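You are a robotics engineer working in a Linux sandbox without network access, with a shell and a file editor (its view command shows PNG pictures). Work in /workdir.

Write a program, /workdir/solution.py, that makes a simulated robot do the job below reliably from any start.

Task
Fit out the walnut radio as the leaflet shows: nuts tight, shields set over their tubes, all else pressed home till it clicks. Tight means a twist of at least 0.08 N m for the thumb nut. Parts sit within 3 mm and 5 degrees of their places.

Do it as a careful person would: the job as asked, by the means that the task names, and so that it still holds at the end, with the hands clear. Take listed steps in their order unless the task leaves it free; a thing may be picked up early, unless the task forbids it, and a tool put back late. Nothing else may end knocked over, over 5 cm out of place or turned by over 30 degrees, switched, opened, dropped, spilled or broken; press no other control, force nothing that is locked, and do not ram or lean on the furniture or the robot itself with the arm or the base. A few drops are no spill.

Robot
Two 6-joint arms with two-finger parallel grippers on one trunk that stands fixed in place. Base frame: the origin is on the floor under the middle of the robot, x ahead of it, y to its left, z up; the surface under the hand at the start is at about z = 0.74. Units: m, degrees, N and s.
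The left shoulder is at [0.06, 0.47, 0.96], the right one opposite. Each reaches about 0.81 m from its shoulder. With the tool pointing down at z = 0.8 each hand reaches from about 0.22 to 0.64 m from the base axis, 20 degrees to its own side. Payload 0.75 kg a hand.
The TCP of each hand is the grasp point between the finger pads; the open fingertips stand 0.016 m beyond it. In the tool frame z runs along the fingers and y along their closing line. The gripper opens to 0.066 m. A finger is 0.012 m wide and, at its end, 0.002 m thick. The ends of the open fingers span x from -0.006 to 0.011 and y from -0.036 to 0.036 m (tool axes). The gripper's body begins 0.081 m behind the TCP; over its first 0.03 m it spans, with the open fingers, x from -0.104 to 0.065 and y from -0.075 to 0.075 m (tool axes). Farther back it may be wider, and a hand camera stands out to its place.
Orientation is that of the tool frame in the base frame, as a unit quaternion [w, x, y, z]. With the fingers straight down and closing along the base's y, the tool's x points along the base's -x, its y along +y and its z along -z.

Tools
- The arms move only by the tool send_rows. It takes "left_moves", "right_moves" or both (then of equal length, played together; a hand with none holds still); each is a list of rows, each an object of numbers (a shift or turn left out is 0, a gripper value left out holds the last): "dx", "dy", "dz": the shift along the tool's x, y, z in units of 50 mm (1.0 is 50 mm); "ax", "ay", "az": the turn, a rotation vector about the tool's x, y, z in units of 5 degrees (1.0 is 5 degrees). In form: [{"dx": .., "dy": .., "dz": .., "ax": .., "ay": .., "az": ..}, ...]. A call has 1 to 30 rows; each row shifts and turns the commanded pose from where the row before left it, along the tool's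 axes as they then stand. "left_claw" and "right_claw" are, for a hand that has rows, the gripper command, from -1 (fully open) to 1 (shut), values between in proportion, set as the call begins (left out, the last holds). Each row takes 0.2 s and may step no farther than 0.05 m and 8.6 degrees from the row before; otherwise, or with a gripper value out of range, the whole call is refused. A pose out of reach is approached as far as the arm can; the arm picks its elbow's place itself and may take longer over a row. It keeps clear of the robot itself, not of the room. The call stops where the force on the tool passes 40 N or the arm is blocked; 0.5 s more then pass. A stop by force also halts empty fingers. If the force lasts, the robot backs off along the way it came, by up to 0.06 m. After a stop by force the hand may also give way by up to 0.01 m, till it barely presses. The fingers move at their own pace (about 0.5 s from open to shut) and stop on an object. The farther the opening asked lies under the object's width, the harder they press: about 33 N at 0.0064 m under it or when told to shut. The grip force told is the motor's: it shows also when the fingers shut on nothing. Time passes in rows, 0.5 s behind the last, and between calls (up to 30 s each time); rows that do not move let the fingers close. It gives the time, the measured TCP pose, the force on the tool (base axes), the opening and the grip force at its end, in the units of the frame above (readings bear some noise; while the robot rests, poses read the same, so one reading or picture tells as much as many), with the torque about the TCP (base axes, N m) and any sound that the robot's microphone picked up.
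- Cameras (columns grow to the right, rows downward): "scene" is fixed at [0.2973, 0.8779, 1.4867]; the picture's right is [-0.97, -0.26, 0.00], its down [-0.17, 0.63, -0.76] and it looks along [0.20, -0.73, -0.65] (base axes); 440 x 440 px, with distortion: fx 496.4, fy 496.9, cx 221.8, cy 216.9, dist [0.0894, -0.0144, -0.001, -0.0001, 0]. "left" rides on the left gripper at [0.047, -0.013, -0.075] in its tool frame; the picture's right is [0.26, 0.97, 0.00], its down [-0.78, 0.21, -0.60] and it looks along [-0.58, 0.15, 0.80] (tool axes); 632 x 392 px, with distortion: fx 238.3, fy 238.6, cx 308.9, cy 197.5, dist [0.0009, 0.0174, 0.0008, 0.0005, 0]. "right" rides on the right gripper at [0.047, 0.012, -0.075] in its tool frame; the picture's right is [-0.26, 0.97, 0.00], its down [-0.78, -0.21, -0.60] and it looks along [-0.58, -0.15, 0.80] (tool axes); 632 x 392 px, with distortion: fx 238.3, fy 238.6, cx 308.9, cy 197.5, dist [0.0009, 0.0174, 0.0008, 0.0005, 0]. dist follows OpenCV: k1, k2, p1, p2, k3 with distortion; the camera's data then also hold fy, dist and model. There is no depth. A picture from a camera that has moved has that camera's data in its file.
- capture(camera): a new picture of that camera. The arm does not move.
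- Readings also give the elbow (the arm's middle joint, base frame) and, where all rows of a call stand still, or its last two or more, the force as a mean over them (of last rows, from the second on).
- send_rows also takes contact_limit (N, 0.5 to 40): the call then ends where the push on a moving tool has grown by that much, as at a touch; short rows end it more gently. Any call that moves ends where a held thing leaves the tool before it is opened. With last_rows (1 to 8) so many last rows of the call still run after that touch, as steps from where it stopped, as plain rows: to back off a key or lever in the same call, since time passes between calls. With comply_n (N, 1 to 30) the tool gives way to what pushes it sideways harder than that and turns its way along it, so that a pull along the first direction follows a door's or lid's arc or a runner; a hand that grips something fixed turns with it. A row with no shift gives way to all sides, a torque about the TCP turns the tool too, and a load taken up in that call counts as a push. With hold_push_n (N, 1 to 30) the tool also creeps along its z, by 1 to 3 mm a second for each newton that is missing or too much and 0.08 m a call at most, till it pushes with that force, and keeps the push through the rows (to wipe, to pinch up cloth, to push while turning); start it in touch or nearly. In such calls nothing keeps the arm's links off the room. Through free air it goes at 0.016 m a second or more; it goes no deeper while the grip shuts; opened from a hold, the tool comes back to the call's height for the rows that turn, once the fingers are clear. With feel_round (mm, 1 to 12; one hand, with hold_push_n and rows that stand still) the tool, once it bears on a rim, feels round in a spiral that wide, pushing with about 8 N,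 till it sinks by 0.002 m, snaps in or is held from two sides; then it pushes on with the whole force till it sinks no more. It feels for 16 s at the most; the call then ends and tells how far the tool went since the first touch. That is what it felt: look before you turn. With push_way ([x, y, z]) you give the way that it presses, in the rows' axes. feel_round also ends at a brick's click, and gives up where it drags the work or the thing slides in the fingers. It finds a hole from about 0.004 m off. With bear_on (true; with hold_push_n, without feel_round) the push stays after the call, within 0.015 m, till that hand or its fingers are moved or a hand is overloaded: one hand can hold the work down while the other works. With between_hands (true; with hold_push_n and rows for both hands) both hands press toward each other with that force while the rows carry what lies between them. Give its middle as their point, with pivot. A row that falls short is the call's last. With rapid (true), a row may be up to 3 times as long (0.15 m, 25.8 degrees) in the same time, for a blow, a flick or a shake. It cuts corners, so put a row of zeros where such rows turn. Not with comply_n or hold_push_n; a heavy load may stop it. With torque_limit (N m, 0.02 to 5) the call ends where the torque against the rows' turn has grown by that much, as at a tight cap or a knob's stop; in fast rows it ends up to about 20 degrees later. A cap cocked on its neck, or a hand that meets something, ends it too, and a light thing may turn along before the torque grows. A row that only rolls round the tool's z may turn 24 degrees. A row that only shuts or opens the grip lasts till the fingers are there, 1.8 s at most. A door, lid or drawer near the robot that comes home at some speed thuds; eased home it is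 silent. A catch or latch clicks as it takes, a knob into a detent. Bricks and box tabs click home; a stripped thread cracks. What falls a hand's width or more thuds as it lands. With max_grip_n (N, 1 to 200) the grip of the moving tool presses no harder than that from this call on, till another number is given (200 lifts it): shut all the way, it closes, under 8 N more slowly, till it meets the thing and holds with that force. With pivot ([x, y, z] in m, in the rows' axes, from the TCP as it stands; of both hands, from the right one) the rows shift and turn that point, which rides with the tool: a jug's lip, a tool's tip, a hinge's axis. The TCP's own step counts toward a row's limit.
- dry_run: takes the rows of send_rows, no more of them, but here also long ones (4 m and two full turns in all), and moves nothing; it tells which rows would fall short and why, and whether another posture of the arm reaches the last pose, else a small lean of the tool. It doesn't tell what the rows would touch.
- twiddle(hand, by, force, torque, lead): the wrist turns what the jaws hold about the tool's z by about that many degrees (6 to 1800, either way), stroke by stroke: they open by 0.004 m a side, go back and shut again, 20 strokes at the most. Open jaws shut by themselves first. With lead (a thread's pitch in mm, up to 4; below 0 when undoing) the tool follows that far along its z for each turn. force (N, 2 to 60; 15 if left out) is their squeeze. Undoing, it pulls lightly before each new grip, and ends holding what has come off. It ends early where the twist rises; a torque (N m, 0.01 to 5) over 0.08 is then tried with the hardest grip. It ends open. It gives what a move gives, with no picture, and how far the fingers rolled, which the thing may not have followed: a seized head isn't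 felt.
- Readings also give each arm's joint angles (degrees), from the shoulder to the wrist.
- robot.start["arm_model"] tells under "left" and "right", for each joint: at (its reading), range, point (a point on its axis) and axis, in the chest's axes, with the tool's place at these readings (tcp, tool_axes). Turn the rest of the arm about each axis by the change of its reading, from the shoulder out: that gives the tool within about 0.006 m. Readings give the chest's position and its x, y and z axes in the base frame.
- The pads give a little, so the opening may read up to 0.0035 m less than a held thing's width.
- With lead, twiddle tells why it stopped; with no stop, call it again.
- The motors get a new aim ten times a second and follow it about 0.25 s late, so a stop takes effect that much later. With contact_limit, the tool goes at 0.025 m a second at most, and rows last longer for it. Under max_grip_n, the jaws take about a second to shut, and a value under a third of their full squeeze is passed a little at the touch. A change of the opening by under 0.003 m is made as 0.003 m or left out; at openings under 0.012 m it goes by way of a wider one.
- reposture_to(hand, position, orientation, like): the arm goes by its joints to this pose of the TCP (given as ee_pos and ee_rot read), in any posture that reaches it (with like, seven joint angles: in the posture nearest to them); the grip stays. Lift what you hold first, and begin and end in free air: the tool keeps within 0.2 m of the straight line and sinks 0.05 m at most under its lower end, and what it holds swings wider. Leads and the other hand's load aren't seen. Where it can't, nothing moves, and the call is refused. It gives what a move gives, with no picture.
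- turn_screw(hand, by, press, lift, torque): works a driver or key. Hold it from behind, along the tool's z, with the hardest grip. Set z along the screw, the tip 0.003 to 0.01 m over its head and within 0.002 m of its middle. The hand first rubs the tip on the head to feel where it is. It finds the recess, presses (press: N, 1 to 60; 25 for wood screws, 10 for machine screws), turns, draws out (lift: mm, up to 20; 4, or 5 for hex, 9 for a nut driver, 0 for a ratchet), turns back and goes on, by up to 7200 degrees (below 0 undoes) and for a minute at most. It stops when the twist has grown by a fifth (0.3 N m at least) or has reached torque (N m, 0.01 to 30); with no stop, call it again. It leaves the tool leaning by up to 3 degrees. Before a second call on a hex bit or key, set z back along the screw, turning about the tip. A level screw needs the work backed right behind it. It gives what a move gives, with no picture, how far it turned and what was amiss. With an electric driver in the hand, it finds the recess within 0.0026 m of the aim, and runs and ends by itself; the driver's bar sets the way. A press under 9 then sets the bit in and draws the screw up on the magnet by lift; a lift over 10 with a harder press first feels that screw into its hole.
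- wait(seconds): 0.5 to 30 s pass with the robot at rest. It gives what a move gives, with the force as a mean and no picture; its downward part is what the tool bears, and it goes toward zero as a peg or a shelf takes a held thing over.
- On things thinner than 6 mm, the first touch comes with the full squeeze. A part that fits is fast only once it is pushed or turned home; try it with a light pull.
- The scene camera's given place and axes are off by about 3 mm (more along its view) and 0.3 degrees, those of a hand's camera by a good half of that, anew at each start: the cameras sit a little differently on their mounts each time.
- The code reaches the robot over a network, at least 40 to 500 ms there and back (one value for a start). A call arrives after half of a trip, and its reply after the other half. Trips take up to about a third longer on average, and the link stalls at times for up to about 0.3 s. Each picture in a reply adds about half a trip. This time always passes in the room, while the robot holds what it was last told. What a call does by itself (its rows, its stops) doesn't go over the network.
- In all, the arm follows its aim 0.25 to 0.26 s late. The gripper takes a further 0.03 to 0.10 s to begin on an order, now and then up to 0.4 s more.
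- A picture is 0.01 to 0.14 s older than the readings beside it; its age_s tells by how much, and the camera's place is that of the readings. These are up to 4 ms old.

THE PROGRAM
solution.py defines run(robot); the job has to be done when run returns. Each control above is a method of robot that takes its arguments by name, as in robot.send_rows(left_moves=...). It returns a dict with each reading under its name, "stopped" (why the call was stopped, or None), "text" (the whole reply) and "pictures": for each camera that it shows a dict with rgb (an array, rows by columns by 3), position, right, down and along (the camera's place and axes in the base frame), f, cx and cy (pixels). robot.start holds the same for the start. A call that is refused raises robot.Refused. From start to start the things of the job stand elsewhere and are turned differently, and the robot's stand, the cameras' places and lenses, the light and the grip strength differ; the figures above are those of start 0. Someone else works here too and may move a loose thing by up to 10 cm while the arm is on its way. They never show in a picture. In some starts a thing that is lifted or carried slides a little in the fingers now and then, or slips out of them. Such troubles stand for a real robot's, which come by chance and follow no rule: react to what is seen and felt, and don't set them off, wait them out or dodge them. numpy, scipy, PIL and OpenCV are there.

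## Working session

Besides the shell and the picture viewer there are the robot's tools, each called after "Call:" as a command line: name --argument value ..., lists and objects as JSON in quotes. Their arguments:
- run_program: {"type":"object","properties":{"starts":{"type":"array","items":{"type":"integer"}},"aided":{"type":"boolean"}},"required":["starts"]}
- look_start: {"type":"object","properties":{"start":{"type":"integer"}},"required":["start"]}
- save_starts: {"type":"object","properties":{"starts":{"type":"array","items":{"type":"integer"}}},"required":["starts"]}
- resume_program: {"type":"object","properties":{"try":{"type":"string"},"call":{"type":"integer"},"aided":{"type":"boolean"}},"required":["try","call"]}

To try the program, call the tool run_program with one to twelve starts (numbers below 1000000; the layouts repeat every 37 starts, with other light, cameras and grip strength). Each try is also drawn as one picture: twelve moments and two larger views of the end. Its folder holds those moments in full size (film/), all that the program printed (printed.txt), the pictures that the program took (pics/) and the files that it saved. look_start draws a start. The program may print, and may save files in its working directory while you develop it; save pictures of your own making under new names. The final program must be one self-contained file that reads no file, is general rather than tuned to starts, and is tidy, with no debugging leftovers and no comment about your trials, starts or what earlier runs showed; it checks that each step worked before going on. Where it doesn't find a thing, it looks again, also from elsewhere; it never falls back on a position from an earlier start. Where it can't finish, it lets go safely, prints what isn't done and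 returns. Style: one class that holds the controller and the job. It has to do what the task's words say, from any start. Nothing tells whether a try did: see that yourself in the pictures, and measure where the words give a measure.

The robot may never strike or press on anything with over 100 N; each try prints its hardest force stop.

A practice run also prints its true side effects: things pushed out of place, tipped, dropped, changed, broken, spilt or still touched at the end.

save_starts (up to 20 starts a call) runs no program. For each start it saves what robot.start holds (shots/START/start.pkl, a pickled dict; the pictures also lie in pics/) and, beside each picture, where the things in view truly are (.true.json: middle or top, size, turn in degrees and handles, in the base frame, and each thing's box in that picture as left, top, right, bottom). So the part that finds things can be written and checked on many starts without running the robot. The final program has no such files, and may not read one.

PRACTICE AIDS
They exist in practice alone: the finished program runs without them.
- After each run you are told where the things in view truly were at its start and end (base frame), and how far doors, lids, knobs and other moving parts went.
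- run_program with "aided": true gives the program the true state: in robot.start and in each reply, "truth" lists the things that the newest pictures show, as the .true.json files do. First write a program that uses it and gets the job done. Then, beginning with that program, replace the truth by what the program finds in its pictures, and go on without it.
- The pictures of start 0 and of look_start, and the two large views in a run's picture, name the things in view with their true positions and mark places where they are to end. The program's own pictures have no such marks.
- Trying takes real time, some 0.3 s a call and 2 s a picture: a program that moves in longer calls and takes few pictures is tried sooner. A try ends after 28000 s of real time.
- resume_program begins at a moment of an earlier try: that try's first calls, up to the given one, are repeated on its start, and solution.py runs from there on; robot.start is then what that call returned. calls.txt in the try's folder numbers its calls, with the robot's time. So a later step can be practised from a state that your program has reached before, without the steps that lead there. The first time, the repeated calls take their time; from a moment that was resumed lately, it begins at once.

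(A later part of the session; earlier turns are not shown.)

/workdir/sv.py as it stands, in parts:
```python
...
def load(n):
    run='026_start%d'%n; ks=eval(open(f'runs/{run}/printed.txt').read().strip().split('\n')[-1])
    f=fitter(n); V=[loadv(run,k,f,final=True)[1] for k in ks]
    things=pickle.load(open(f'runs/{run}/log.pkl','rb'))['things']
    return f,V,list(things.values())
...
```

Call:
run_program --starts '[1,0,12]' --aided true

```text
start 1: the program ran to its end; ended at 1908 s after 666 calls; force stops 0; side effects: none; picture: runs/027_start1/film.png
truly, at the start (base frame, m): walnut radio middle [0.492, 0.038, 0.78], turned -90.0 degrees; tube shield middle [0.645, 0.237, 0.79], turned -79.0 degrees; tube shield middle [0.647, 0.329, 0.79], turned -114.0 degrees; thumb nut middle [0.584, -0.274, 0.747], turned -112.0 degrees; thumb nut middle [0.614, -0.345, 0.747], turned -61.0 degrees; radio tube middle [0.478, 0.321, 0.791], turned -95.0 degrees; radio tube middle [0.548, 0.316, 0.791], turned -95.0 degrees; radio tube middle [0.473, 0.251, 0.791], turned -95.0 degrees; radio tube middle [0.543, 0.246, 0.791], turned -95.0 degrees; red coil middle [0.694, 0.424, 0.771], turned -78.0 degrees; green coil middle [0.44, 0.41, 0.771], turned -85.0 degrees; yellow coil middle [0.532, 0.484, 0.771], turned -119.0 degrees; tuning dial middle [0.334, -0.133, 0.752], turned -100.0 degrees; tuning dial middle [0.37, -0.268, 0.752], turned -56.0 degrees; small knob middle [0.449, -0.169, 0.752], turned -73.0 degrees; small knob middle [0.524, -0.205, 0.752], turned -118.0 degrees
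truly, at the end (base frame, m): walnut radio middle [0.492, 0.038, 0.78], turned -90.0 degrees; tube shield middle [0.557, 0.16, 0.85], turned -104.0 degrees; tube shield middle [0.559, 0.098, 0.85], turned -137.0 degrees; thumb nut middle [0.489, -0.05, 0.815], turned -87.0 degrees; thumb nut middle [0.489, -0.1, 0.815], turned -19.0 degrees; radio tube middle [0.559, -0.025, 0.845], turned -157.0 degrees; radio tube middle [0.558, 0.037, 0.845], turned -81.0 degrees; red coil middle [0.492, 0.13, 0.831], turned -112.0 degrees; green coil middle [0.492, 0.068, 0.831], turned -120.0 degrees; yellow coil middle [0.492, 0.006, 0.831], turned -123.0 degrees; tuning dial middle [0.425, 0.153, 0.813], turned -105.0 degrees; tuning dial middle [0.426, 0.078, 0.813], turned 27.0 degrees; small knob middle [0.427, -0.072, 0.813], turned -65.0 degrees; small knob middle [0.426, -0.007, 0.813], turned -97.0 degrees; horn driver middle [0.558, -0.086, 0.823], turned -70.0 degrees; horn middle [0.518, -0.089, 0.922], turned -86.0 degrees
done 17 survey v14-25 17 41s;>> 662 pop

start 0: the program ran to its end; ended at 884 s after 266 calls; force stops 1, the hardest at 40 N; side effects: none; picture: runs/027_start0/film.png
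truly, at the start (base frame, m): walnut radio middle [0.551, 0.059, 0.78], turned -96.0 degrees; tube shield middle [0.687, 0.277, 0.79], turned -84.0 degrees; tube shield middle [0.665, 0.356, 0.79], turned -66.0 degrees; thumb nut middle [0.583, -0.321, 0.747], turned -116.0 degrees; thumb nut middle [0.526, -0.378, 0.747], turned -107.0 degrees; radio tube middle [0.432, 0.362, 0.791], turned -92.0 degrees; radio tube middle [0.502, 0.359, 0.791], turned -92.0 degrees; radio tube middle [0.429, 0.292, 0.791], turned -92.0 degrees; radio tube middle [0.499, 0.29, 0.791], turned -92.0 degrees; red coil middle [0.645, 0.433, 0.771], turned -85.0 degrees; green coil middle [0.424, 0.468, 0.771], turned -64.0 degrees; yellow coil middle [0.525, 0.438, 0.771], turned -63.0 degrees; tuning dial middle [0.343, -0.054, 0.752], turned -70.0 degrees; tuning dial middle [0.47, -0.2, 0.752], turned -94.0 degrees; small knob middle [0.535, -0.175, 0.752], turned -89.0 degrees; small knob middle [0.513, -0.263, 0.752], turned -75.0 degrees
truly, at the end (base frame, m): walnut radio middle [0.555, 0.064, 0.78], turned -96.0 degrees; tube shield middle [0.687, 0.277, 0.79], turned -84.0 degrees; tube shield middle [0.665, 0.356, 0.79], turned -66.0 degrees; thumb nut middle [0.539, -0.049, 0.809], turned 6.0 degrees; radio tube middle [0.432, 0.362, 0.791], turned -92.0 degrees; radio tube middle [0.502, 0.359, 0.791], turned -92.0 degrees; radio tube middle [0.429, 0.292, 0.791], turned -92.0 degrees; radio tube middle [0.499, 0.29, 0.791], turned -92.0 degrees; red coil middle [0.645, 0.433, 0.771], turned -85.0 degrees; green coil middle [0.424, 0.468, 0.771], turned -64.0 degrees; yellow coil middle [0.525, 0.438, 0.771], turned -63.0 degrees; tuning dial middle [0.343, -0.054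, 0.752], turned -70.0 degrees; tuning dial middle [0.47, -0.2, 0.752], turned -94.0 degrees; small knob middle [0.535, -0.175, 0.752], turned -89.0 degrees; small knob middle [0.513, -0.263, 0.752], turned -75.0 degrees; horn driver middle [0.61, -0.2, 0.763], turned -93.0 degrees
done 1 survey v11-22 17 35s;>> 165 stopped in row 1 (right hand): the force on the tool passed ;TROUBLE 166 nut stopped in row 1 (right hand): the force on the tool passed its limit at 40 N (the readings are from after the stop); the commanded pose is now the measured one;survey v38-49 17 43s;TROUBLE 191 nut it isn't to be seen;survey v50-61 17 37s;TROUBLE 216 nut it isn't to be seen;survey v62-73 17 34s;TROUBLE 241 nut it isn't to be seen;survey v74-85 17 29s;GAVE UP it didn't work

start 12: the program ran to its end; ended at 1300 s after 364 calls; force stops 1, the hardest at 40 N; side effects: wireless tube2 is still touched; picture: runs/027_start12/film.png
truly, at the start (base frame, m): walnut radio middle [0.551, 0.052, 0.78], turned -84.0 degrees; tube shield middle [0.661, 0.273, 0.79], turned -92.0 degrees; tube shield middle [0.532, 0.344, 0.79], turned -81.0 degrees; thumb nut middle [0.613, -0.279, 0.747], turned -74.0 degrees; thumb nut middle [0.577, -0.377, 0.747], turned -105.0 degrees; radio tube middle [0.38, 0.351, 0.791], turned -82.0 degrees; radio tube middle [0.45, 0.361, 0.791], turned -82.0 degrees; radio tube middle [0.39, 0.282, 0.791], turned -82.0 degrees; radio tube middle [0.459, 0.291, 0.791], turned -82.0 degrees; red coil middle [0.629, 0.44, 0.771], turned -109.0 degrees; green coil middle [0.415, 0.459, 0.771], turned -62.0 degrees; yellow coil middle [0.507, 0.461, 0.771], turned -124.0 degrees; tuning dial middle [0.462, -0.191, 0.752], turned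 -102.0 degrees; tuning dial middle [0.486, -0.285, 0.752], turned -93.0 degrees; small knob middle [0.541, -0.167, 0.752], turned -60.0 degrees; small knob middle [0.546, -0.258, 0.752], turned -118.0 degrees
truly, at the end (base frame, m): walnut radio middle [0.548, 0.043, 0.78], turned -85.0 degrees; tube shield middle [0.661, 0.273, 0.79], turned -92.0 degrees; tube shield middle [0.532, 0.344, 0.79], turned -81.0 degrees; thumb nut middle [0.553, -0.045, 0.815], turned -56.0 degrees; thumb nut middle [0.583, -0.065, 0.809], turned -69.0 degrees; radio tube middle [0.38, 0.351, 0.791], turned -82.0 degrees; radio tube middle [0.45, 0.361, 0.791], turned -82.0 degrees; radio tube middle [0.605, -0.002, 0.862], turned -137.0 degrees; radio tube middle [0.459, 0.291, 0.791], turned -82.0 degrees; red coil middle [0.629, 0.44, 0.771], turned -109.0 degrees; green coil middle [0.415, 0.459, 0.771], turned -62.0 degrees; yellow coil middle [0.507, 0.461, 0.771], turned -124.0 degrees; tuning dial middle [0.462, -0.191, 0.752], turned -102.0 degrees; tuning dial middle [0.486, -0.285, 0.752], turned -93.0 degrees; small knob middle [0.541, -0.167, 0.752], turned -60.0 degrees; horn driver middle [0.615, -0.17, 0.763], turned -95.0 degrees
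done 2 survey v12-23 17 38s;>> 175 stopped in row 7 (right hand): the held thing left the tool;;>> 185 stopped in row 4 (right hand): the held thing left the tool;;>> 193 stopped in row 8 (right hand): the held thing left the tool;;>> 197 stopped in row 7 (right hand): the held thing left the tool;;>> 201 stopped in row 8 (right hand): the held thing left the tool;;>> 207 stopped in row 23 (right hand): the held thing left the tool;miss tube;miss tube;miss tube;miss tube;TROUBLE 277 tube it won't go into its place;set down tube;survey v50-61 17 40s;miss tube;miss tube;miss tube;miss tube;TROUBLE 362 tube it won't go into its place;set down tube;>> 363 stopped in row 4 (left hand): the force on the tool passed i;GAVE UP stopped in row 4 (left hand): the force on the tool passed its limit at 40 N (the readings are from after the stop); the commanded pose is now the measured one
```

```bash
cd /workdir; grep -E "STEP|TRUE|SCREW|STROKE|>>" runs/027_start1/log.txt | cut -c1-110 | awk '{printf "%s | ", $0} /TRUE/{print ""}' | sed 's/  */ /g'; echo; sed -n '/STEP 16/,$p' runs/027_start1/log.txt | cut -c1-170; grep pads runs/027_start1/log.txt | sed 's/.*\] F.*T\(.*\) w.*/\1/' | xargs
```

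```text
 56 STEP 0 nut (-2, -88) t=136 | 79 SCREW right 20.0 70.0 | 127 TRUE nut [-2. 0. 8.] 3.0 | 
 127 STEP 1 nut (-2, -138) t=513 | 148 SCREW right 10.0 70.0 | 196 TRUE nut [-1. 0. 8.] 71.0 | 
 196 STEP 2 tube (68, -64) t=853 | 221 >> heard: snap | 225 TRUE tube [-1. 1. 0.] -67.0 | 
 225 STEP 3 tube (68, -2) t=921 | 250 >> heard: snap | 254 TRUE tube [-2. 1. 0.] 9.0 | 
 254 STEP 4 tube (68, 60) t=985 | 275 >> heard: snap | 279 TRUE tube [-2. 1. 0.] -25.0 | 
 279 STEP 5 tube (68, 122) t=1039 | 298 >> heard: snap | 302 TRUE tube [-3. 1. 0.] -18.0 | 
 302 STEP 6 shield (68, 60) t=1089 | 329 TRUE shield [-1. 0. 0.] -47.0 | 
 329 STEP 7 shield (68, 122) t=1147 | 355 TRUE shield [-3. 0. 0.] -14.0 | 
 355 STEP 8 yellow coil (2, -32) t=1205 | 383 >> heard: snap | 387 TRUE yellow coil [-2. 0. 0.] -33.0 | 
 387 STEP 9 green coil (2, 30) t=1276 | 413 >> heard: snap | 417 TRUE green coil [-2. 0. 0.] -30.0 | 
 417 STEP 10 red coil (2, 92) t=1346 | 445 >> heard: snap | 449 TRUE red coil [-2. 0. 0.] -22.0 | 
 449 STEP 11 dial (-64, 115) t=1417 | 470 >> heard: snap | 474 TRUE dial [-3. -0. 1.] -15.0 | 
 474 STEP 12 dial (-64, 40) t=1471 | 504 >> heard: snap | 508 TRUE dial [-2. 0. 1.] 117.0 | 
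 508 STEP 13 knob (-64, -45) t=1547 | 538 >> heard: snap | 542 TRUE knob [-2. 0. 1.] -7.0 | 
 542 STEP 14 knob (-64, -110) t=1623 | 572 >> heard: snap | 576 TRUE knob [-1. 0. 1.] 25.0 | 
 576 STEP 15 driver (68, -125) t=1696 | 606 >> heard: snap | 610 STEP 16 horn (68, -125) t=1767 | 636 STROKE 255.04371421103295 [ 40. -60. 70.] | 648 STROKE 122.38484595953138 [ 45. -55. 67.4] | 661 >> heard: snap | 662 >> heard: pop | 662 ## >> 662 pop | 663 >> heard: snap | 
 610 STEP 16 horn (68, -125) t=1767
 610 TAKE horn right [ 720. -209.  746.] cost 10.5 tilt 60 swing -30 rise 0
 612  v142 horn  sc0.57 sh0.73 n191 d[0.2 1.2 2.4] lean[-0.9 -1.9] yaw -85.7
 614  v143 horn  sc0.66 sh0.75 n189 d[ 0.3  0.4 -0.1] lean[-1.  -2.1] yaw -89.0
 617  settled in 2 [ 0.   0.2 -0.1]
 620  v144 horn HELD sc0.61 sh0.80 n133 d[ 1.2 -0.2 -0.3] lean[-1.5 -2.3] yaw -88.8 | sc0.61 sh0.80 n135 d[ 1.3 -0.3 -0.3] lean[-1.6 -2.3] yaw -88.3
 622  v145 horn HELD sc0.67 sh0.77 n128 d[-0.   0.1  0. ] lean[-0.2 -0.9] yaw -72.3 | sc0.67 sh0.77 n129 d[-0.1  0.1  0.1] lean[-0.2 -0.9] yaw -71.7
 622  panel v145 False 0.00 n0 tool shift [0. 0. 0.]
 624  v146 horn HELD sc0.66 sh0.78 n130 d[ 0. -0. -0.] lean[-1.2 -1.6] yaw -72.5 | sc0.66 sh0.77 n129 d[ 0.4 -0.  -0. ] lean[-1.5 -1.6] yaw -71.8
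 624  panel v146 False 0.00 n0 tool shift [0. 0. 0.]
 626  v147 horn HELD sc0.66 sh0.77 n127 d[-0.   0.1  0. ] lean[-0.6 -1.4] yaw -72.5 | sc0.66 sh0.77 n128 d[-0.   0.1  0. ] lean[-0.6 -1.4] yaw -71.8
 626  panel v147 False 0.00 n0 tool shift [0. 0. 0.]
 629  settled in 3 [ 0.2  0.7 -0.7]
 630  pushed 0.1 [ 1.8  1.3 43.  -0.5 -0.9] F[-1 -1  1] T0.06 w20.7 g31
 631  pushed 0.1 [ 0.2  0.4 38.8 -0.2 -1. ] F[-4 -4  1] T0.09 w20.7 g30
 631 LOWER horn [0. 0.] True
 632  pushed 0.3 [ 2.5  1.5 32.8 -0.7 -0.7] F[-4 -4  2] T-0.08 w20.7 g31
 636  v148 horn  sc0.62 sh0.75 n199 d[-4.2 -0.7 -2.6] lean[-0.1 -0.2] yaw -75.0
 636 STROKE 255.04371421103295 [ 40. -60.  70.]
 638  v149 horn  sc0.51 sh0.65 n208 d[-1.1  0.3  0.8] lean[-0.1  0.1] yaw -74.3
 640  v150 horn  sc0.53 sh0.67 n206 d[ 0.5  0.1 -0.5] lean[-0.3  0.1] yaw -73.4
 642  settled in 1 [-0.4 -0.6 -0.2]
 644  pushed 1.5 [ 0.8 -1.3 30.4 -0.6 -1. ] F[-7 -3  1] T-0.14 w20.7 g31
 648  v151 horn  sc0.51 sh0.60 n170 d[-0.4 -1.3  0.9] lean[ 0.1 -0.3] yaw 57.6
 648 STROKE 122.38484595953138 [ 45.  -55.   67.4]
 651  v152 horn  sc0.63 sh0.77 n187 d[-1.5  3.1 -1.4] lean[ 0.1 -0.1] yaw 58.9
 653  v153 horn  sc0.65 sh0.79 n171 d[-0.2  0.2  0.4] lean[-0. -0.] yaw 64.5
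 655  settled in 1 [-0.  -1.1 -1. ]
 657  pushed 1.5 [ 0.1 -0.9 30.  -0.6 -0.6] F[-8 -3  3] T-0.16 w20.5 g31
 658  pushed 8 [ 0.5 -0.5 29.5 -0.7 -1.2] F[-5 -2 12] T-0.19 w20.5 g31
 659  pushed 14 [ 0.6 -0.5 29.5 -0.7 -1.2] F[ 9  5 13] T0.04 w20.5 g31
 660  pushed 20 [ 0.7 -0.6 29.3 -0.9 -1.2] F[-2  0 18] T-0.21 w20.5 g31
 661 >> heard: snap
 661  pushed 26 [ 1.7  0.1 28.  -1.3 -1.4] F[ 8  5 22] T0.03 w20.5 g31
 662 >> heard: pop
 662 ## >> 662 pop
 663 >> heard: snap
0.06 0.06 0.08 0.02 0.03 0.09 0.05 0.09 0.06 0.05 0.04 0.08 0.10 0.05 0.04 0.20 0.28 0.26 0.29 0.30 0.23 0.04 0.05 0.01 0.04 0.04 0.00 0.06 0.04 0.04 0.04 0.03 0.04 0.03 0.02 0.04 0.06 0.03 0.06 0.03 0.02 0.06
```

```bash
cd /workdir; sed -n '/STEP 0/,/TROUBLE/p' runs/027_start0/log.txt | cut -c1-150; grep search runs/027_start0/log.txt | head -10
```

```text
  50 STEP 0 nut (-2, -88) t=108
  50 TAKE nut right [ 588. -320.  740.] cost 0.9 tilt 24 swing -15 rise 0
  53  v23 nut  sc0.70 sh0.98 n88 d[-0.9  2.1 -0.6] lean[ 0.1 -0. ]
  55  v24 nut  sc0.72 sh1.00 n90 d[-0.4 -0.   0.5] lean[ 0.1 -0. ]
  57  settled in 1 [ 0.6 -0.2  0.8]
  60  v25 nut HELD sc0.45 sh0.98 n46 d[-0.2 -0.1  0.9] lean[0.3 0.3] | sc0.59 sh0.98 n46 d[-0.3 -0.1  0.9] lean[0.3 0.3]
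  62  v26 nut HELD sc0.60 sh0.98 n46 d[-0. -0.  0.] lean[ 0.  -0.1] | sc0.60 sh0.98 n46 d[-0.  0.  0.] lean[-0.2 -0.3]
  62  panel v26 True 0.82 n400 tool shift [ 0.1 -0.1  0.1]
  64  v27 nut HELD sc0.60 sh1.00 n47 d[-0. -0.  0.] lean[0. 0.] | sc0.60 sh1.00 n47 d[-0.1 -0.2  0.2] lean[-0.2  0.3]
  64  panel v27 True 0.85 n346 tool shift [ 0. -0. -0.]
  66  v28 nut HELD sc0.61 sh0.96 n45 d[-0. -0.  0.] lean[-0.   0.1] | sc0.61 sh0.96 n45 d[-0.1 -0.1  0.1] lean[-0.2  0.2]
  66  panel v28 True 0.83 n258 tool shift [ 0. -0. -0.]
  67  settled in 1 [0.2 0.4 0.5]
  68  pushed 0.1 [-0.8 -0.8 13.4  0.1 -0.1] F[ 6  5 -2] T0.00 w16.7 g33
  68 LOWER nut [0. 0.] True
  69  pushed 0.3 [-0.6 -0.8 13.4  0.3  0.1] F[-10 -10   4] T-0.02 w16.7 g32
  72 SCREW right 40.0 50.0
  74  panel v29 True 0.74 n451 tool shift [ 0.3  0.3 -0.1]
  77  pads [ 0.2 -0.9 17. ] F[-2 -6  2] T0.11 w17.0 g18
  79  pads [ 2.1 -1.  18.8] F[-3 -6  4] T0.11 w17.0 g19
  81  pads [ 2.2 -0.9 17.8] F[-4 -9  4] T0.11 w17.0 g19
  83  pads [ 1.4 -0.8 18.2] F[-5 -7  5] T0.06 w17.0 g19
  85  pads [ 1.4 -0.9 16.9] F[-2 -7  2] T0.11 w17.0 g20
  87  pads [ 0.6 -0.9 15.7] F[-6 -9  4] T0.14 w17.0 g19
  89  pads [ 2.3 -1.1 16.8] F[-3 -6  3] T0.09 w17.0 g19
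  91  pads [ 1.8 -0.9 17.6] F[-6 -9  6] T0.12 w17.0 g20
  93  pads [ 0.6 -0.8 16.2] F[-5 -7  6] T0.07 w17.0 g20
  95  pads [ 2.1 -0.9 16.8] F[-5 -8  4] T0.08 w17.0 g19
  97  pads [ 2.6 -0.8 17.8] F[-4 -7  5] T0.10 w17.0 g20
  99  pads [ 1.  -1.1 15.3] F[-3 -6  2] T0.11 w17.0 g19
 101  pads [ 2.9 -1.5 18.1] F[-4 -8  4] T0.10 w17.0 g19
 103  pads [ 1.8 -1.  17.4] F[-3 -6  4] T0.04 w17.0 g20
 105  pads [ 1.8 -1.2 15.8] F[-4 -7  2] T0.11 w17.0 g19
 107  pads [ 2.2 -1.8 16.2] F[-2 -6  2] T0.07 w17.0 g19
 109  pads [ 2.1 -1.3 17.7] F[-6 -9  3] T0.08 w17.0 g20
 111  pads [ 2.4 -1.4 18.4] F[-4 -8  5] T0.10 w17.0 g20
 113  pads [ 2.3 -1.6 18. ] F[-3 -6  4] T0.12 w17.0 g20
 115  pads [ 1.3 -1.5 16.7] F[-5 -8  4] T0.13 w17.0 g20
 117  pads [ 1.5 -1.4 16.3] F[ -6 -10   3] T0.13 w17.0 g19
 119  pads [ 1.9 -1.6 16.9] F[-5 -9  4] T0.11 w17.0 g19
 121  pads [ 3.1 -1.7 18.5] F[-4 -7  4] T0.09 w17.0 g19
 123  pads [ 2.9 -1.7 18.2] F[-3 -6  4] T0.22 w17.0 g18
 125  pads [ 7.5 -4.1 19.2] F[6 2 3] T-0.01 w15.8 g19
 127  pads [ 7.6 -5.7 17.9] F[-2 -9  4] T0.20 w14.6 g19
 129  pads [ 6.9 -6.5 16.7] F[-3 -8  3] T0.14 w14.6 g19
 131  pads [ 7.2 -6.7 15.9] F[ -5 -10   3] T0.11 w14.6 g18
 133  pads [ 7.4 -6.7 16.7] F[-3 -8  4] T0.10 w14.6 g19
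 136 TRUE nut [-2.9  0.5  8. ] 10.0
 136 STEP 1 nut (-2, -138) t=527
 136 TAKE nut right [ 531. -377.  740.] cost 0.5 tilt 16 swing 0 rise 0
 138  v31 nut  sc0.68 sh0.98 n87 d[ 0.4  1.7 -0.4] lean[0. 0.]
 140  v32 nut  sc0.68 sh0.94 n84 d[-0.   0.2  0.2] lean[0.  0.1]
 142  settled in 1 [1.1 0.7 0.9]
 145  v33 nut HELD sc0.58 sh1.00 n47 d[-0.2 -0.2  0.7] lean[ 0.3 -0.2] | sc0.60 sh1.00 n47 d[-0.3 -0.2  0.7] lean[ 0.3 -0.2]
 147  v34 nut HELD sc0.57 sh1.00 n47 d[-0.  -0.   0.1] lean[-0.4 -0.2] | sc0.57 sh0.98 n46 d[-0.3 -0.1  0.3] lean[-0.3 -0.4]
 147  panel v34 False 0.22 n64 tool shift [0. 0. 0.]
 149  v35 nut HELD sc0.57 sh1.00 n47 d[-0.1 -0.   0.1] lean[-0.1 -0.1] | sc0.57 sh1.00 n47 d[-0.3 -0.1  0.3] lean[ 0.  -0.1]
 149  panel v35 False 0.13 n26 tool shift [0. 0. 0.]
 151  v36 nut HELD sc0.57 sh1.00 n47 d[-0. -0.  0.] lean[0.2 0.1] | sc0.57 sh1.00 n47 d[-0.4 -0.2  0.4] lean[0.3 0.1]
 151  panel v36 False 0.12 n21 tool shift [0. 0. 0.]
 153  settled in 2 [ 0.1 -0.1  1.4]
 154  pushed 0.1 [ 1.1  0.4 18.4 -0.4 -0.2] F[ 7  6 -1] T-0.01 w16.7 g32
 155  pushed 0.1 [ 1.1  0.5 13.3 -0.6 -0.6] F[2 3 2] T-0.05 w16.7 g33
 155 LOWER nut [0. 0.] True
 156  pushed 0.3 [ 1.   0.6 11.4 -0.4 -0.4] F[-7 -6  1] T-0.02 w16.7 g33
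 159 SCREW right 29.999999999999996 59.99999999999999
 161  panel v37 False 0.38 n140 tool shift [0. 0. 0.]
 164  pads [  3.7 -18.8  10.2] F[-18 -20   6] T0.34 w0.0 g22
 165 >> stopped in row 1 (right hand): the force on the tool passed its limit at 40 N (the readings are from after the stop); the commanded pose is no
 165 ## >> 165 stopped in row 1 (right hand): the force on the tool passed 
 166 ## TROUBLE 166 nut stopped in row 1 (right hand): the force on the tool passed its limit at 40 N (the readings are from after the stop); the comm
  50  search green coil 0.42(0.423,0.472)
  50  search yellow coil 0.51(0.522,0.445)
  50  search horn 0.26(0.708,-0.287) 0.15(0.426,0.292) 0.13(0.489,0.292)
  50  search red coil 0.54(0.645,0.439)
  50  search dial 0.40(0.474,-0.200) 0.39(0.348,-0.050) 0.16(0.432,0.295) 0.14(0.510,0.289) 0.13(0.777,-0.383) 0.13(0.513,0.370)
  50  search driver 0.32(0.612,-0.194) 0.18(0.486,0.238) 0.17(0.525,-0.176) 0.16(0.630,-0.110) 0.16(0.462,-0.197) 0.16(0.432,0.478)
  50  search tube 0.36(0.501,0.289) 0.34(0.432,0.298) 0.34(0.504,0.364) 0.33(0.435,0.367) 0.15(0.750,-0.113) 0.14(0.588,-0.119)
  50  search knob 0.51(0.519,-0.263) 0.47(0.540,-0.173)
  50  search nut 0.52(0.531,-0.377) 0.49(0.588,-0.320)
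  50  search shield 0.44(0.660,0.364) 0.40(0.684,0.283) 0.17(0.801,0.280) 0.14(0.420,0.289) 0.14(0.717,-0.305) 0.13(0.471,0.424)
```

```bash
cd /workdir; cat > tr.py <<'E'
import pickle,sys,glob
run=glob.glob('runs/'+sys.argv[1]+'*')[0]
for k in eval(sys.argv[2]):
    d=pickle.load(open(f'{run}/v{k:03d}.pkl','rb'))
    print(k,[(x['name'][-6:],x['centre'],x['yaw']) for x in d['truth'] if any(w in x['name'] for w in sys.argv[3].split(','))])
E
python3 tr.py 027_start0 "[29,30,34,37,38]" walnut,nut; sed -n '/STEP 1 /,/STEP 2/p' runs/027_start1/log.txt | grep -E "pads|pushed|LOWER" | cut -c1-70; sed -n '/STEP 0 /,/STEP 1/p' runs/027_start1/log.txt | grep -E "pads" | tail -9;  sed -n '/STEP 0 /,/STEP 2/p' runs/027_start12/log.txt | grep -E "pads|SCREW|panel|>>|pushed" | cut -c1-90 | awk 'NR<8||NR>27'
```

```text
29 [(' radio', [0.551, 0.059, 0.78], -97.0), ('mb nut', [0.537, -0.028, 0.82], -73.0), ('mb nut', [0.526, -0.378, 0.747], -107.0)]
30 [(' radio', [0.546, 0.054, 0.78], -98.0), ('mb nut', [0.529, -0.032, 0.815], -88.0), ('mb nut', [0.526, -0.378, 0.747], -107.0)]
34 [(' radio', [0.546, 0.054, 0.78], -98.0), ('mb nut', [0.529, -0.032, 0.815], -88.0), ('mb nut', [0.529, -0.077, 0.861], -75.0)]
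37 [(' radio', [0.546, 0.054, 0.78], -98.0), ('mb nut', [0.529, -0.032, 0.815], -88.0), ('mb nut', [0.535, -0.074, 0.811], -77.0)]
38 [(' radio', [0.555, 0.064, 0.78], -96.0), ('mb nut', [0.543, -0.023, 0.815], -85.0), ('mb nut', [0.539, -0.049, 0.809], 6.0)]
 144  pushed 0.1 [-0.1  0.1 14.2 -0.   0. ] F[3 1 2] T0.02 w17.4 g32
 144 LOWER nut [0. 0.] True
 145  pushed 0.3 [-0.1 -0.3 12.4  0.   0.2] F[-5 -4  4] T-0.03 w16.7 g
 153  pads [-0.8  0.4 15.1] F[-6 -8  2] T0.04 w18.0 g18
 155  pads [-0.6  0.3 17.1] F[-7 -7  3] T0.05 w18.0 g19
 157  pads [ 0.   0.1 16.1] F[-6 -7  2] T0.01 w16.9 g18
 159  pads [-0.8  0.2 16. ] F[-7 -8  4] T0.04 w16.9 g19
 161  pads [ 1.4 -1.  15.8] F[-6 -7  2] T0.04 w16.9 g18
 163  pads [-0.6  0.4 16.3] F[-3 -2  5] T0.00 w16.9 g18
 165  pads [ 0.5  0.1 16. ] F[-7 -8  3] T0.06 w16.9 g19
 167  pads [-0.2  0.6 16.6] F[-7 -7  2] T0.04 w16.9 g18
 169  pads [ 0.6 -0.1 17.3] F[-7 -8  3] T0.04 w16.9 g20
 171  pads [ 0.8 -0.2 16. ] F[-7 -7  2] T0.04 w16.9 g18
 173  pads [ 0.1  0.3 16.3] F[-7 -7  2] T0.03 w16.9 g18
 175  pads [ 0.4  0.1 17.2] F[-7 -6  2] T0.04 w16.9 g19
 177  pads [ 0.7  0.1 17.1] F[-7 -7  2] T0.03 w16.9 g19
 179  pads [-0.1  0.2 16.9] F[-7 -8  3] T0.02 w16.9 g18
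 181  pads [ 0.8 -0.2 15.4] F[-7 -7  1] T0.04 w16.9 g19
 183  pads [-1.4  1.3 16.9] F[-6 -6  2] T0.06 w17.8 g19
 185  pads [-1.6  1.3 14.9] F[-6 -7  2] T0.03 w17.8 g18
 187  pads [-2.5  1.8 13.5] F[-7 -7  0] T0.06 w17.8 g18
 189  pads [-2.5  2.  14.3] F[-8 -6  0] T0.03 w17.8 g17
 191  pads [-2.   1.4 14.7] F[-7 -8  0] T0.02 w17.8 g19
 193  pads [-1.9  1.3 14.6] F[-4 -3  1] T0.06 w17.8 g17
 108  pads [-0.4  0.3 18.3] F[-6 -8  4] T0.10 w16.9 g18
 110  pads [-1.3  0.5 17.8] F[ -8 -10   7] T0.05 w16.9 g20
 112  pads [ 0.1 -0.4 16.9] F[-6 -8  4] T0.04 w16.9 g18
 114  pads [-1.1  0.3 16.7] F[-2 -3  4] T0.20 w17.2 g20
 116  pads [-2.7  1.1 13.8] F[-5 -8  1] T0.28 w17.4 g17
 118  pads [-4.5  1.6 13.2] F[-7 -8  2] T0.26 w17.2 g18
 120  pads [-4.2  1.6 13.3] F[ -7 -10   2] T0.29 w17.2 g18
 122  pads [-1.6  0.6 14.4] F[-6 -9  1] T0.30 w17.2 g18
 124  pads [-3.   1.2 13.1] F[-5 -8  0] T0.23 w17.2 g18
  64  panel v27 True 0.79 n472 tool shift [-0.2  0.  -0.1]
  66  panel v28 True 0.79 n407 tool shift [-0.1 -0.1 -0.1]
  68  panel v29 True 0.78 n337 tool shift [ 0.  0. -0.]
  72  pushed 0.1 [ 0.4 -0.  20.1 -0.  -0. ] F[5 3 1] T0.02 w17.6 g33
  73  pushed 0.1 [-0.5 -0.7 13.4 -0.2 -0.1] F[-6 -5 -1] T0.03 w17.6 g33
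  74  pushed 0.3 [-0.4 -0.6 13.3  0.1 -0. ] F[-9 -8  1] T0.03 w17.6 g34
  77 SCREW right 40.0 50.0
 120  pads [-0.  -2.8 15.6] F[-4 -7  3] T0.12 w16.8 g19
 122  pads [ 1.6 -3.5 17.6] F[-4 -6  4] T0.10 w16.8 g19
 124  pads [ 2.1 -3.2 18.6] F[-7 -9  7] T0.13 w16.8 g19
 126  pads [-0.4 -2.7 15.8] F[-5 -8  5] T0.13 w16.8 g18
 128  pads [ 3.7 -3.8 16.5] F[-3 -7  3] T0.26 w17.6 g20
 130  pads [ 3.9 -5.6 15.8] F[-4 -8  4] T0.15 w16.4 g18
 132  pads [ 2.5 -6.2 13.4] F[-3 -8  2] T0.15 w16.0 g18
 134  pads [ 6.2 -8.2 16.6] F[-3 -8  5] T0.20 w14.4 g18
 136  pads [ 4.4 -9.2 14.7] F[ -7 -10   4] T0.20 w14.0 g18
 138  pads [ 5.1 -9.4 15.8] F[-4 -8  4] T0.17 w14.0 g20
 152  panel v35 False 0.21 n83 tool shift [0. 0. 0.]
 154  panel v36 False 0.19 n57 tool shift [0. 0. 0.]
 156  panel v37 False 0.13 n32 tool shift [0. 0. 0.]
 159  pushed 0.1 [-1.2 -0.1 17.4 -0.  -0.2] F[-3 -2 -1] T0.02 w17.6 g33
 160  pushed 0.1 [-3.   0.7 12.7 -0.1  0. ] F[-7 -3  0] T0.02 w17.2 g33
 161  pushed 0.3 [-1.7 -0.2 10.9  0.   0. ] F[-8 -6  0] T0.00 w17.2 g33
 164 SCREW right 29.999999999999996 55.0
 166  panel v38 False 0.22 n98 tool shift [0. 0. 0.]
 169  pads [ 2.6 -4.8 16.6] F[-7 -9  5] T0.12 w13.2 g19
 171  pads [  4.5 -11.5  12.4] F[-5 -8  3] T0.08 w0.0 g1
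 173  pads [  6.7 -15.9  11.5] F[ -6 -10   3] T0.07 w0.0 g0
 175 >> stopped in row 7 (right hand): the held thing left the tool; the commanded pose is
 175 ## >> 175 stopped in row 7 (right hand): the held thing left the tool;
 176  pads [-1.6 10.3 16.5] F[2 2 1] T0.07 w0.0 g26
 179  pads [ 7.1 -7.8 16.8] F[-3 -7  3] T0.06 w0.0 g26
 181  pads [ 7.  -7.9 17.3] F[-3 -7  4] T0.08 w0.0 g0
 183  pads [ 6.4 -5.5 19.4] F[-4 -7  4] T0.12 w0.0 g0
 185 >> stopped in row 4 (right hand): the held thing left the tool; the commanded pose is
 185 ## >> 185 stopped in row 4 (right hand): the held thing left the tool;
 186  pads [-3.7  8.5 18.4] F[-7 -4  0] T0.06 w0.0 g26
 189  pads [ 6.6 -6.4 19.4] F[-1 -4  5] T0.09 w0.0 g0
 191  pads [  6.7 -11.2  17.1] F[-3 -7  3] T0.07 w0.0 g6
 193 >> stopped in row 8 (right hand): the held thing left the tool; the commanded pose is
 193 ## >> 193 stopped in row 8 (right hand): the held thing left the tool;
 194  pads [-0.2  9.8 18.7] F[3 2 2] T0.08 w0.0 g26
 197 >> stopped in row 7 (right hand): the held thing left the tool; the commanded pose is
 197 ## >> 197 stopped in row 7 (right hand): the held thing left the tool;
 198  pads [-2.   9.4 15.9] F[-2  0  0] T0.07 w0.0 g25
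 201 >> stopped in row 8 (right hand): the held thing left the tool; the commanded pose is
 201 ## >> 201 stopped in row 8 (right hand): the held thing left the tool;
 202  pads [-1.2  8.9 18.9] F[2 1 1] T0.04 w0.0 g25
 205  pads [ 6.2 -8.  20.8] F[-4 -7  6] T0.03 w0.0 g0
 207 >> stopped in row 23 (right hand): the held thing left the tool; the commanded pose i
 207 ## >> 207 stopped in row 23 (right hand): the held thing left the tool
 208  pads [  5.7 -12.5  16.3] F[-6 -6 -1] T0.08 w0.0 g25
 210  pads [ 5.9 -8.5 18.2] F[6 4 8] T-0.09 w0.0 g6
 212  pads [ 6.  -8.3 19. ] F[-4 -7  3] T0.08 w0.0 g0
 214  pads [ 6.  -7.5 19.8] F[-3 -7  3] T0.11 w0.0 g6
 216  pads [  6.4 -12.2  16.7] F[-5 -9  4] T0.10 w0.0 g0
 218  pads [  7.  -10.4  17.1] F[-3 -8  4] T0.08 w0.0 g0
 220  pads [ 6.7 -8.8 19. ] F[-4 -7  4] T0.12 w0.0 g3
 222  pads [  7.2 -12.5  16.2] F[ -5 -10   4] T0.09 w0.0 g1
 224  pads [ 6.8 -9.4 17.9] F[-3 -6  5] T0.10 w0.0 g0
 226  pads [  7.3 -10.7  17. ] F[-2 -6  5] T0.07 w0.0 g2
 228  pads [ 7.7 -9.9 16.9] F[-3 -8  5] T0.07 w0.0 g3
 230  pads [ 7.7 -9.6 16.9] F[-4 -9  4] T0.09 w0.0 g3
 232  pads [  7.6 -11.2  17.3] F[-4 -9  3] T0.09 w0.0 g4
```

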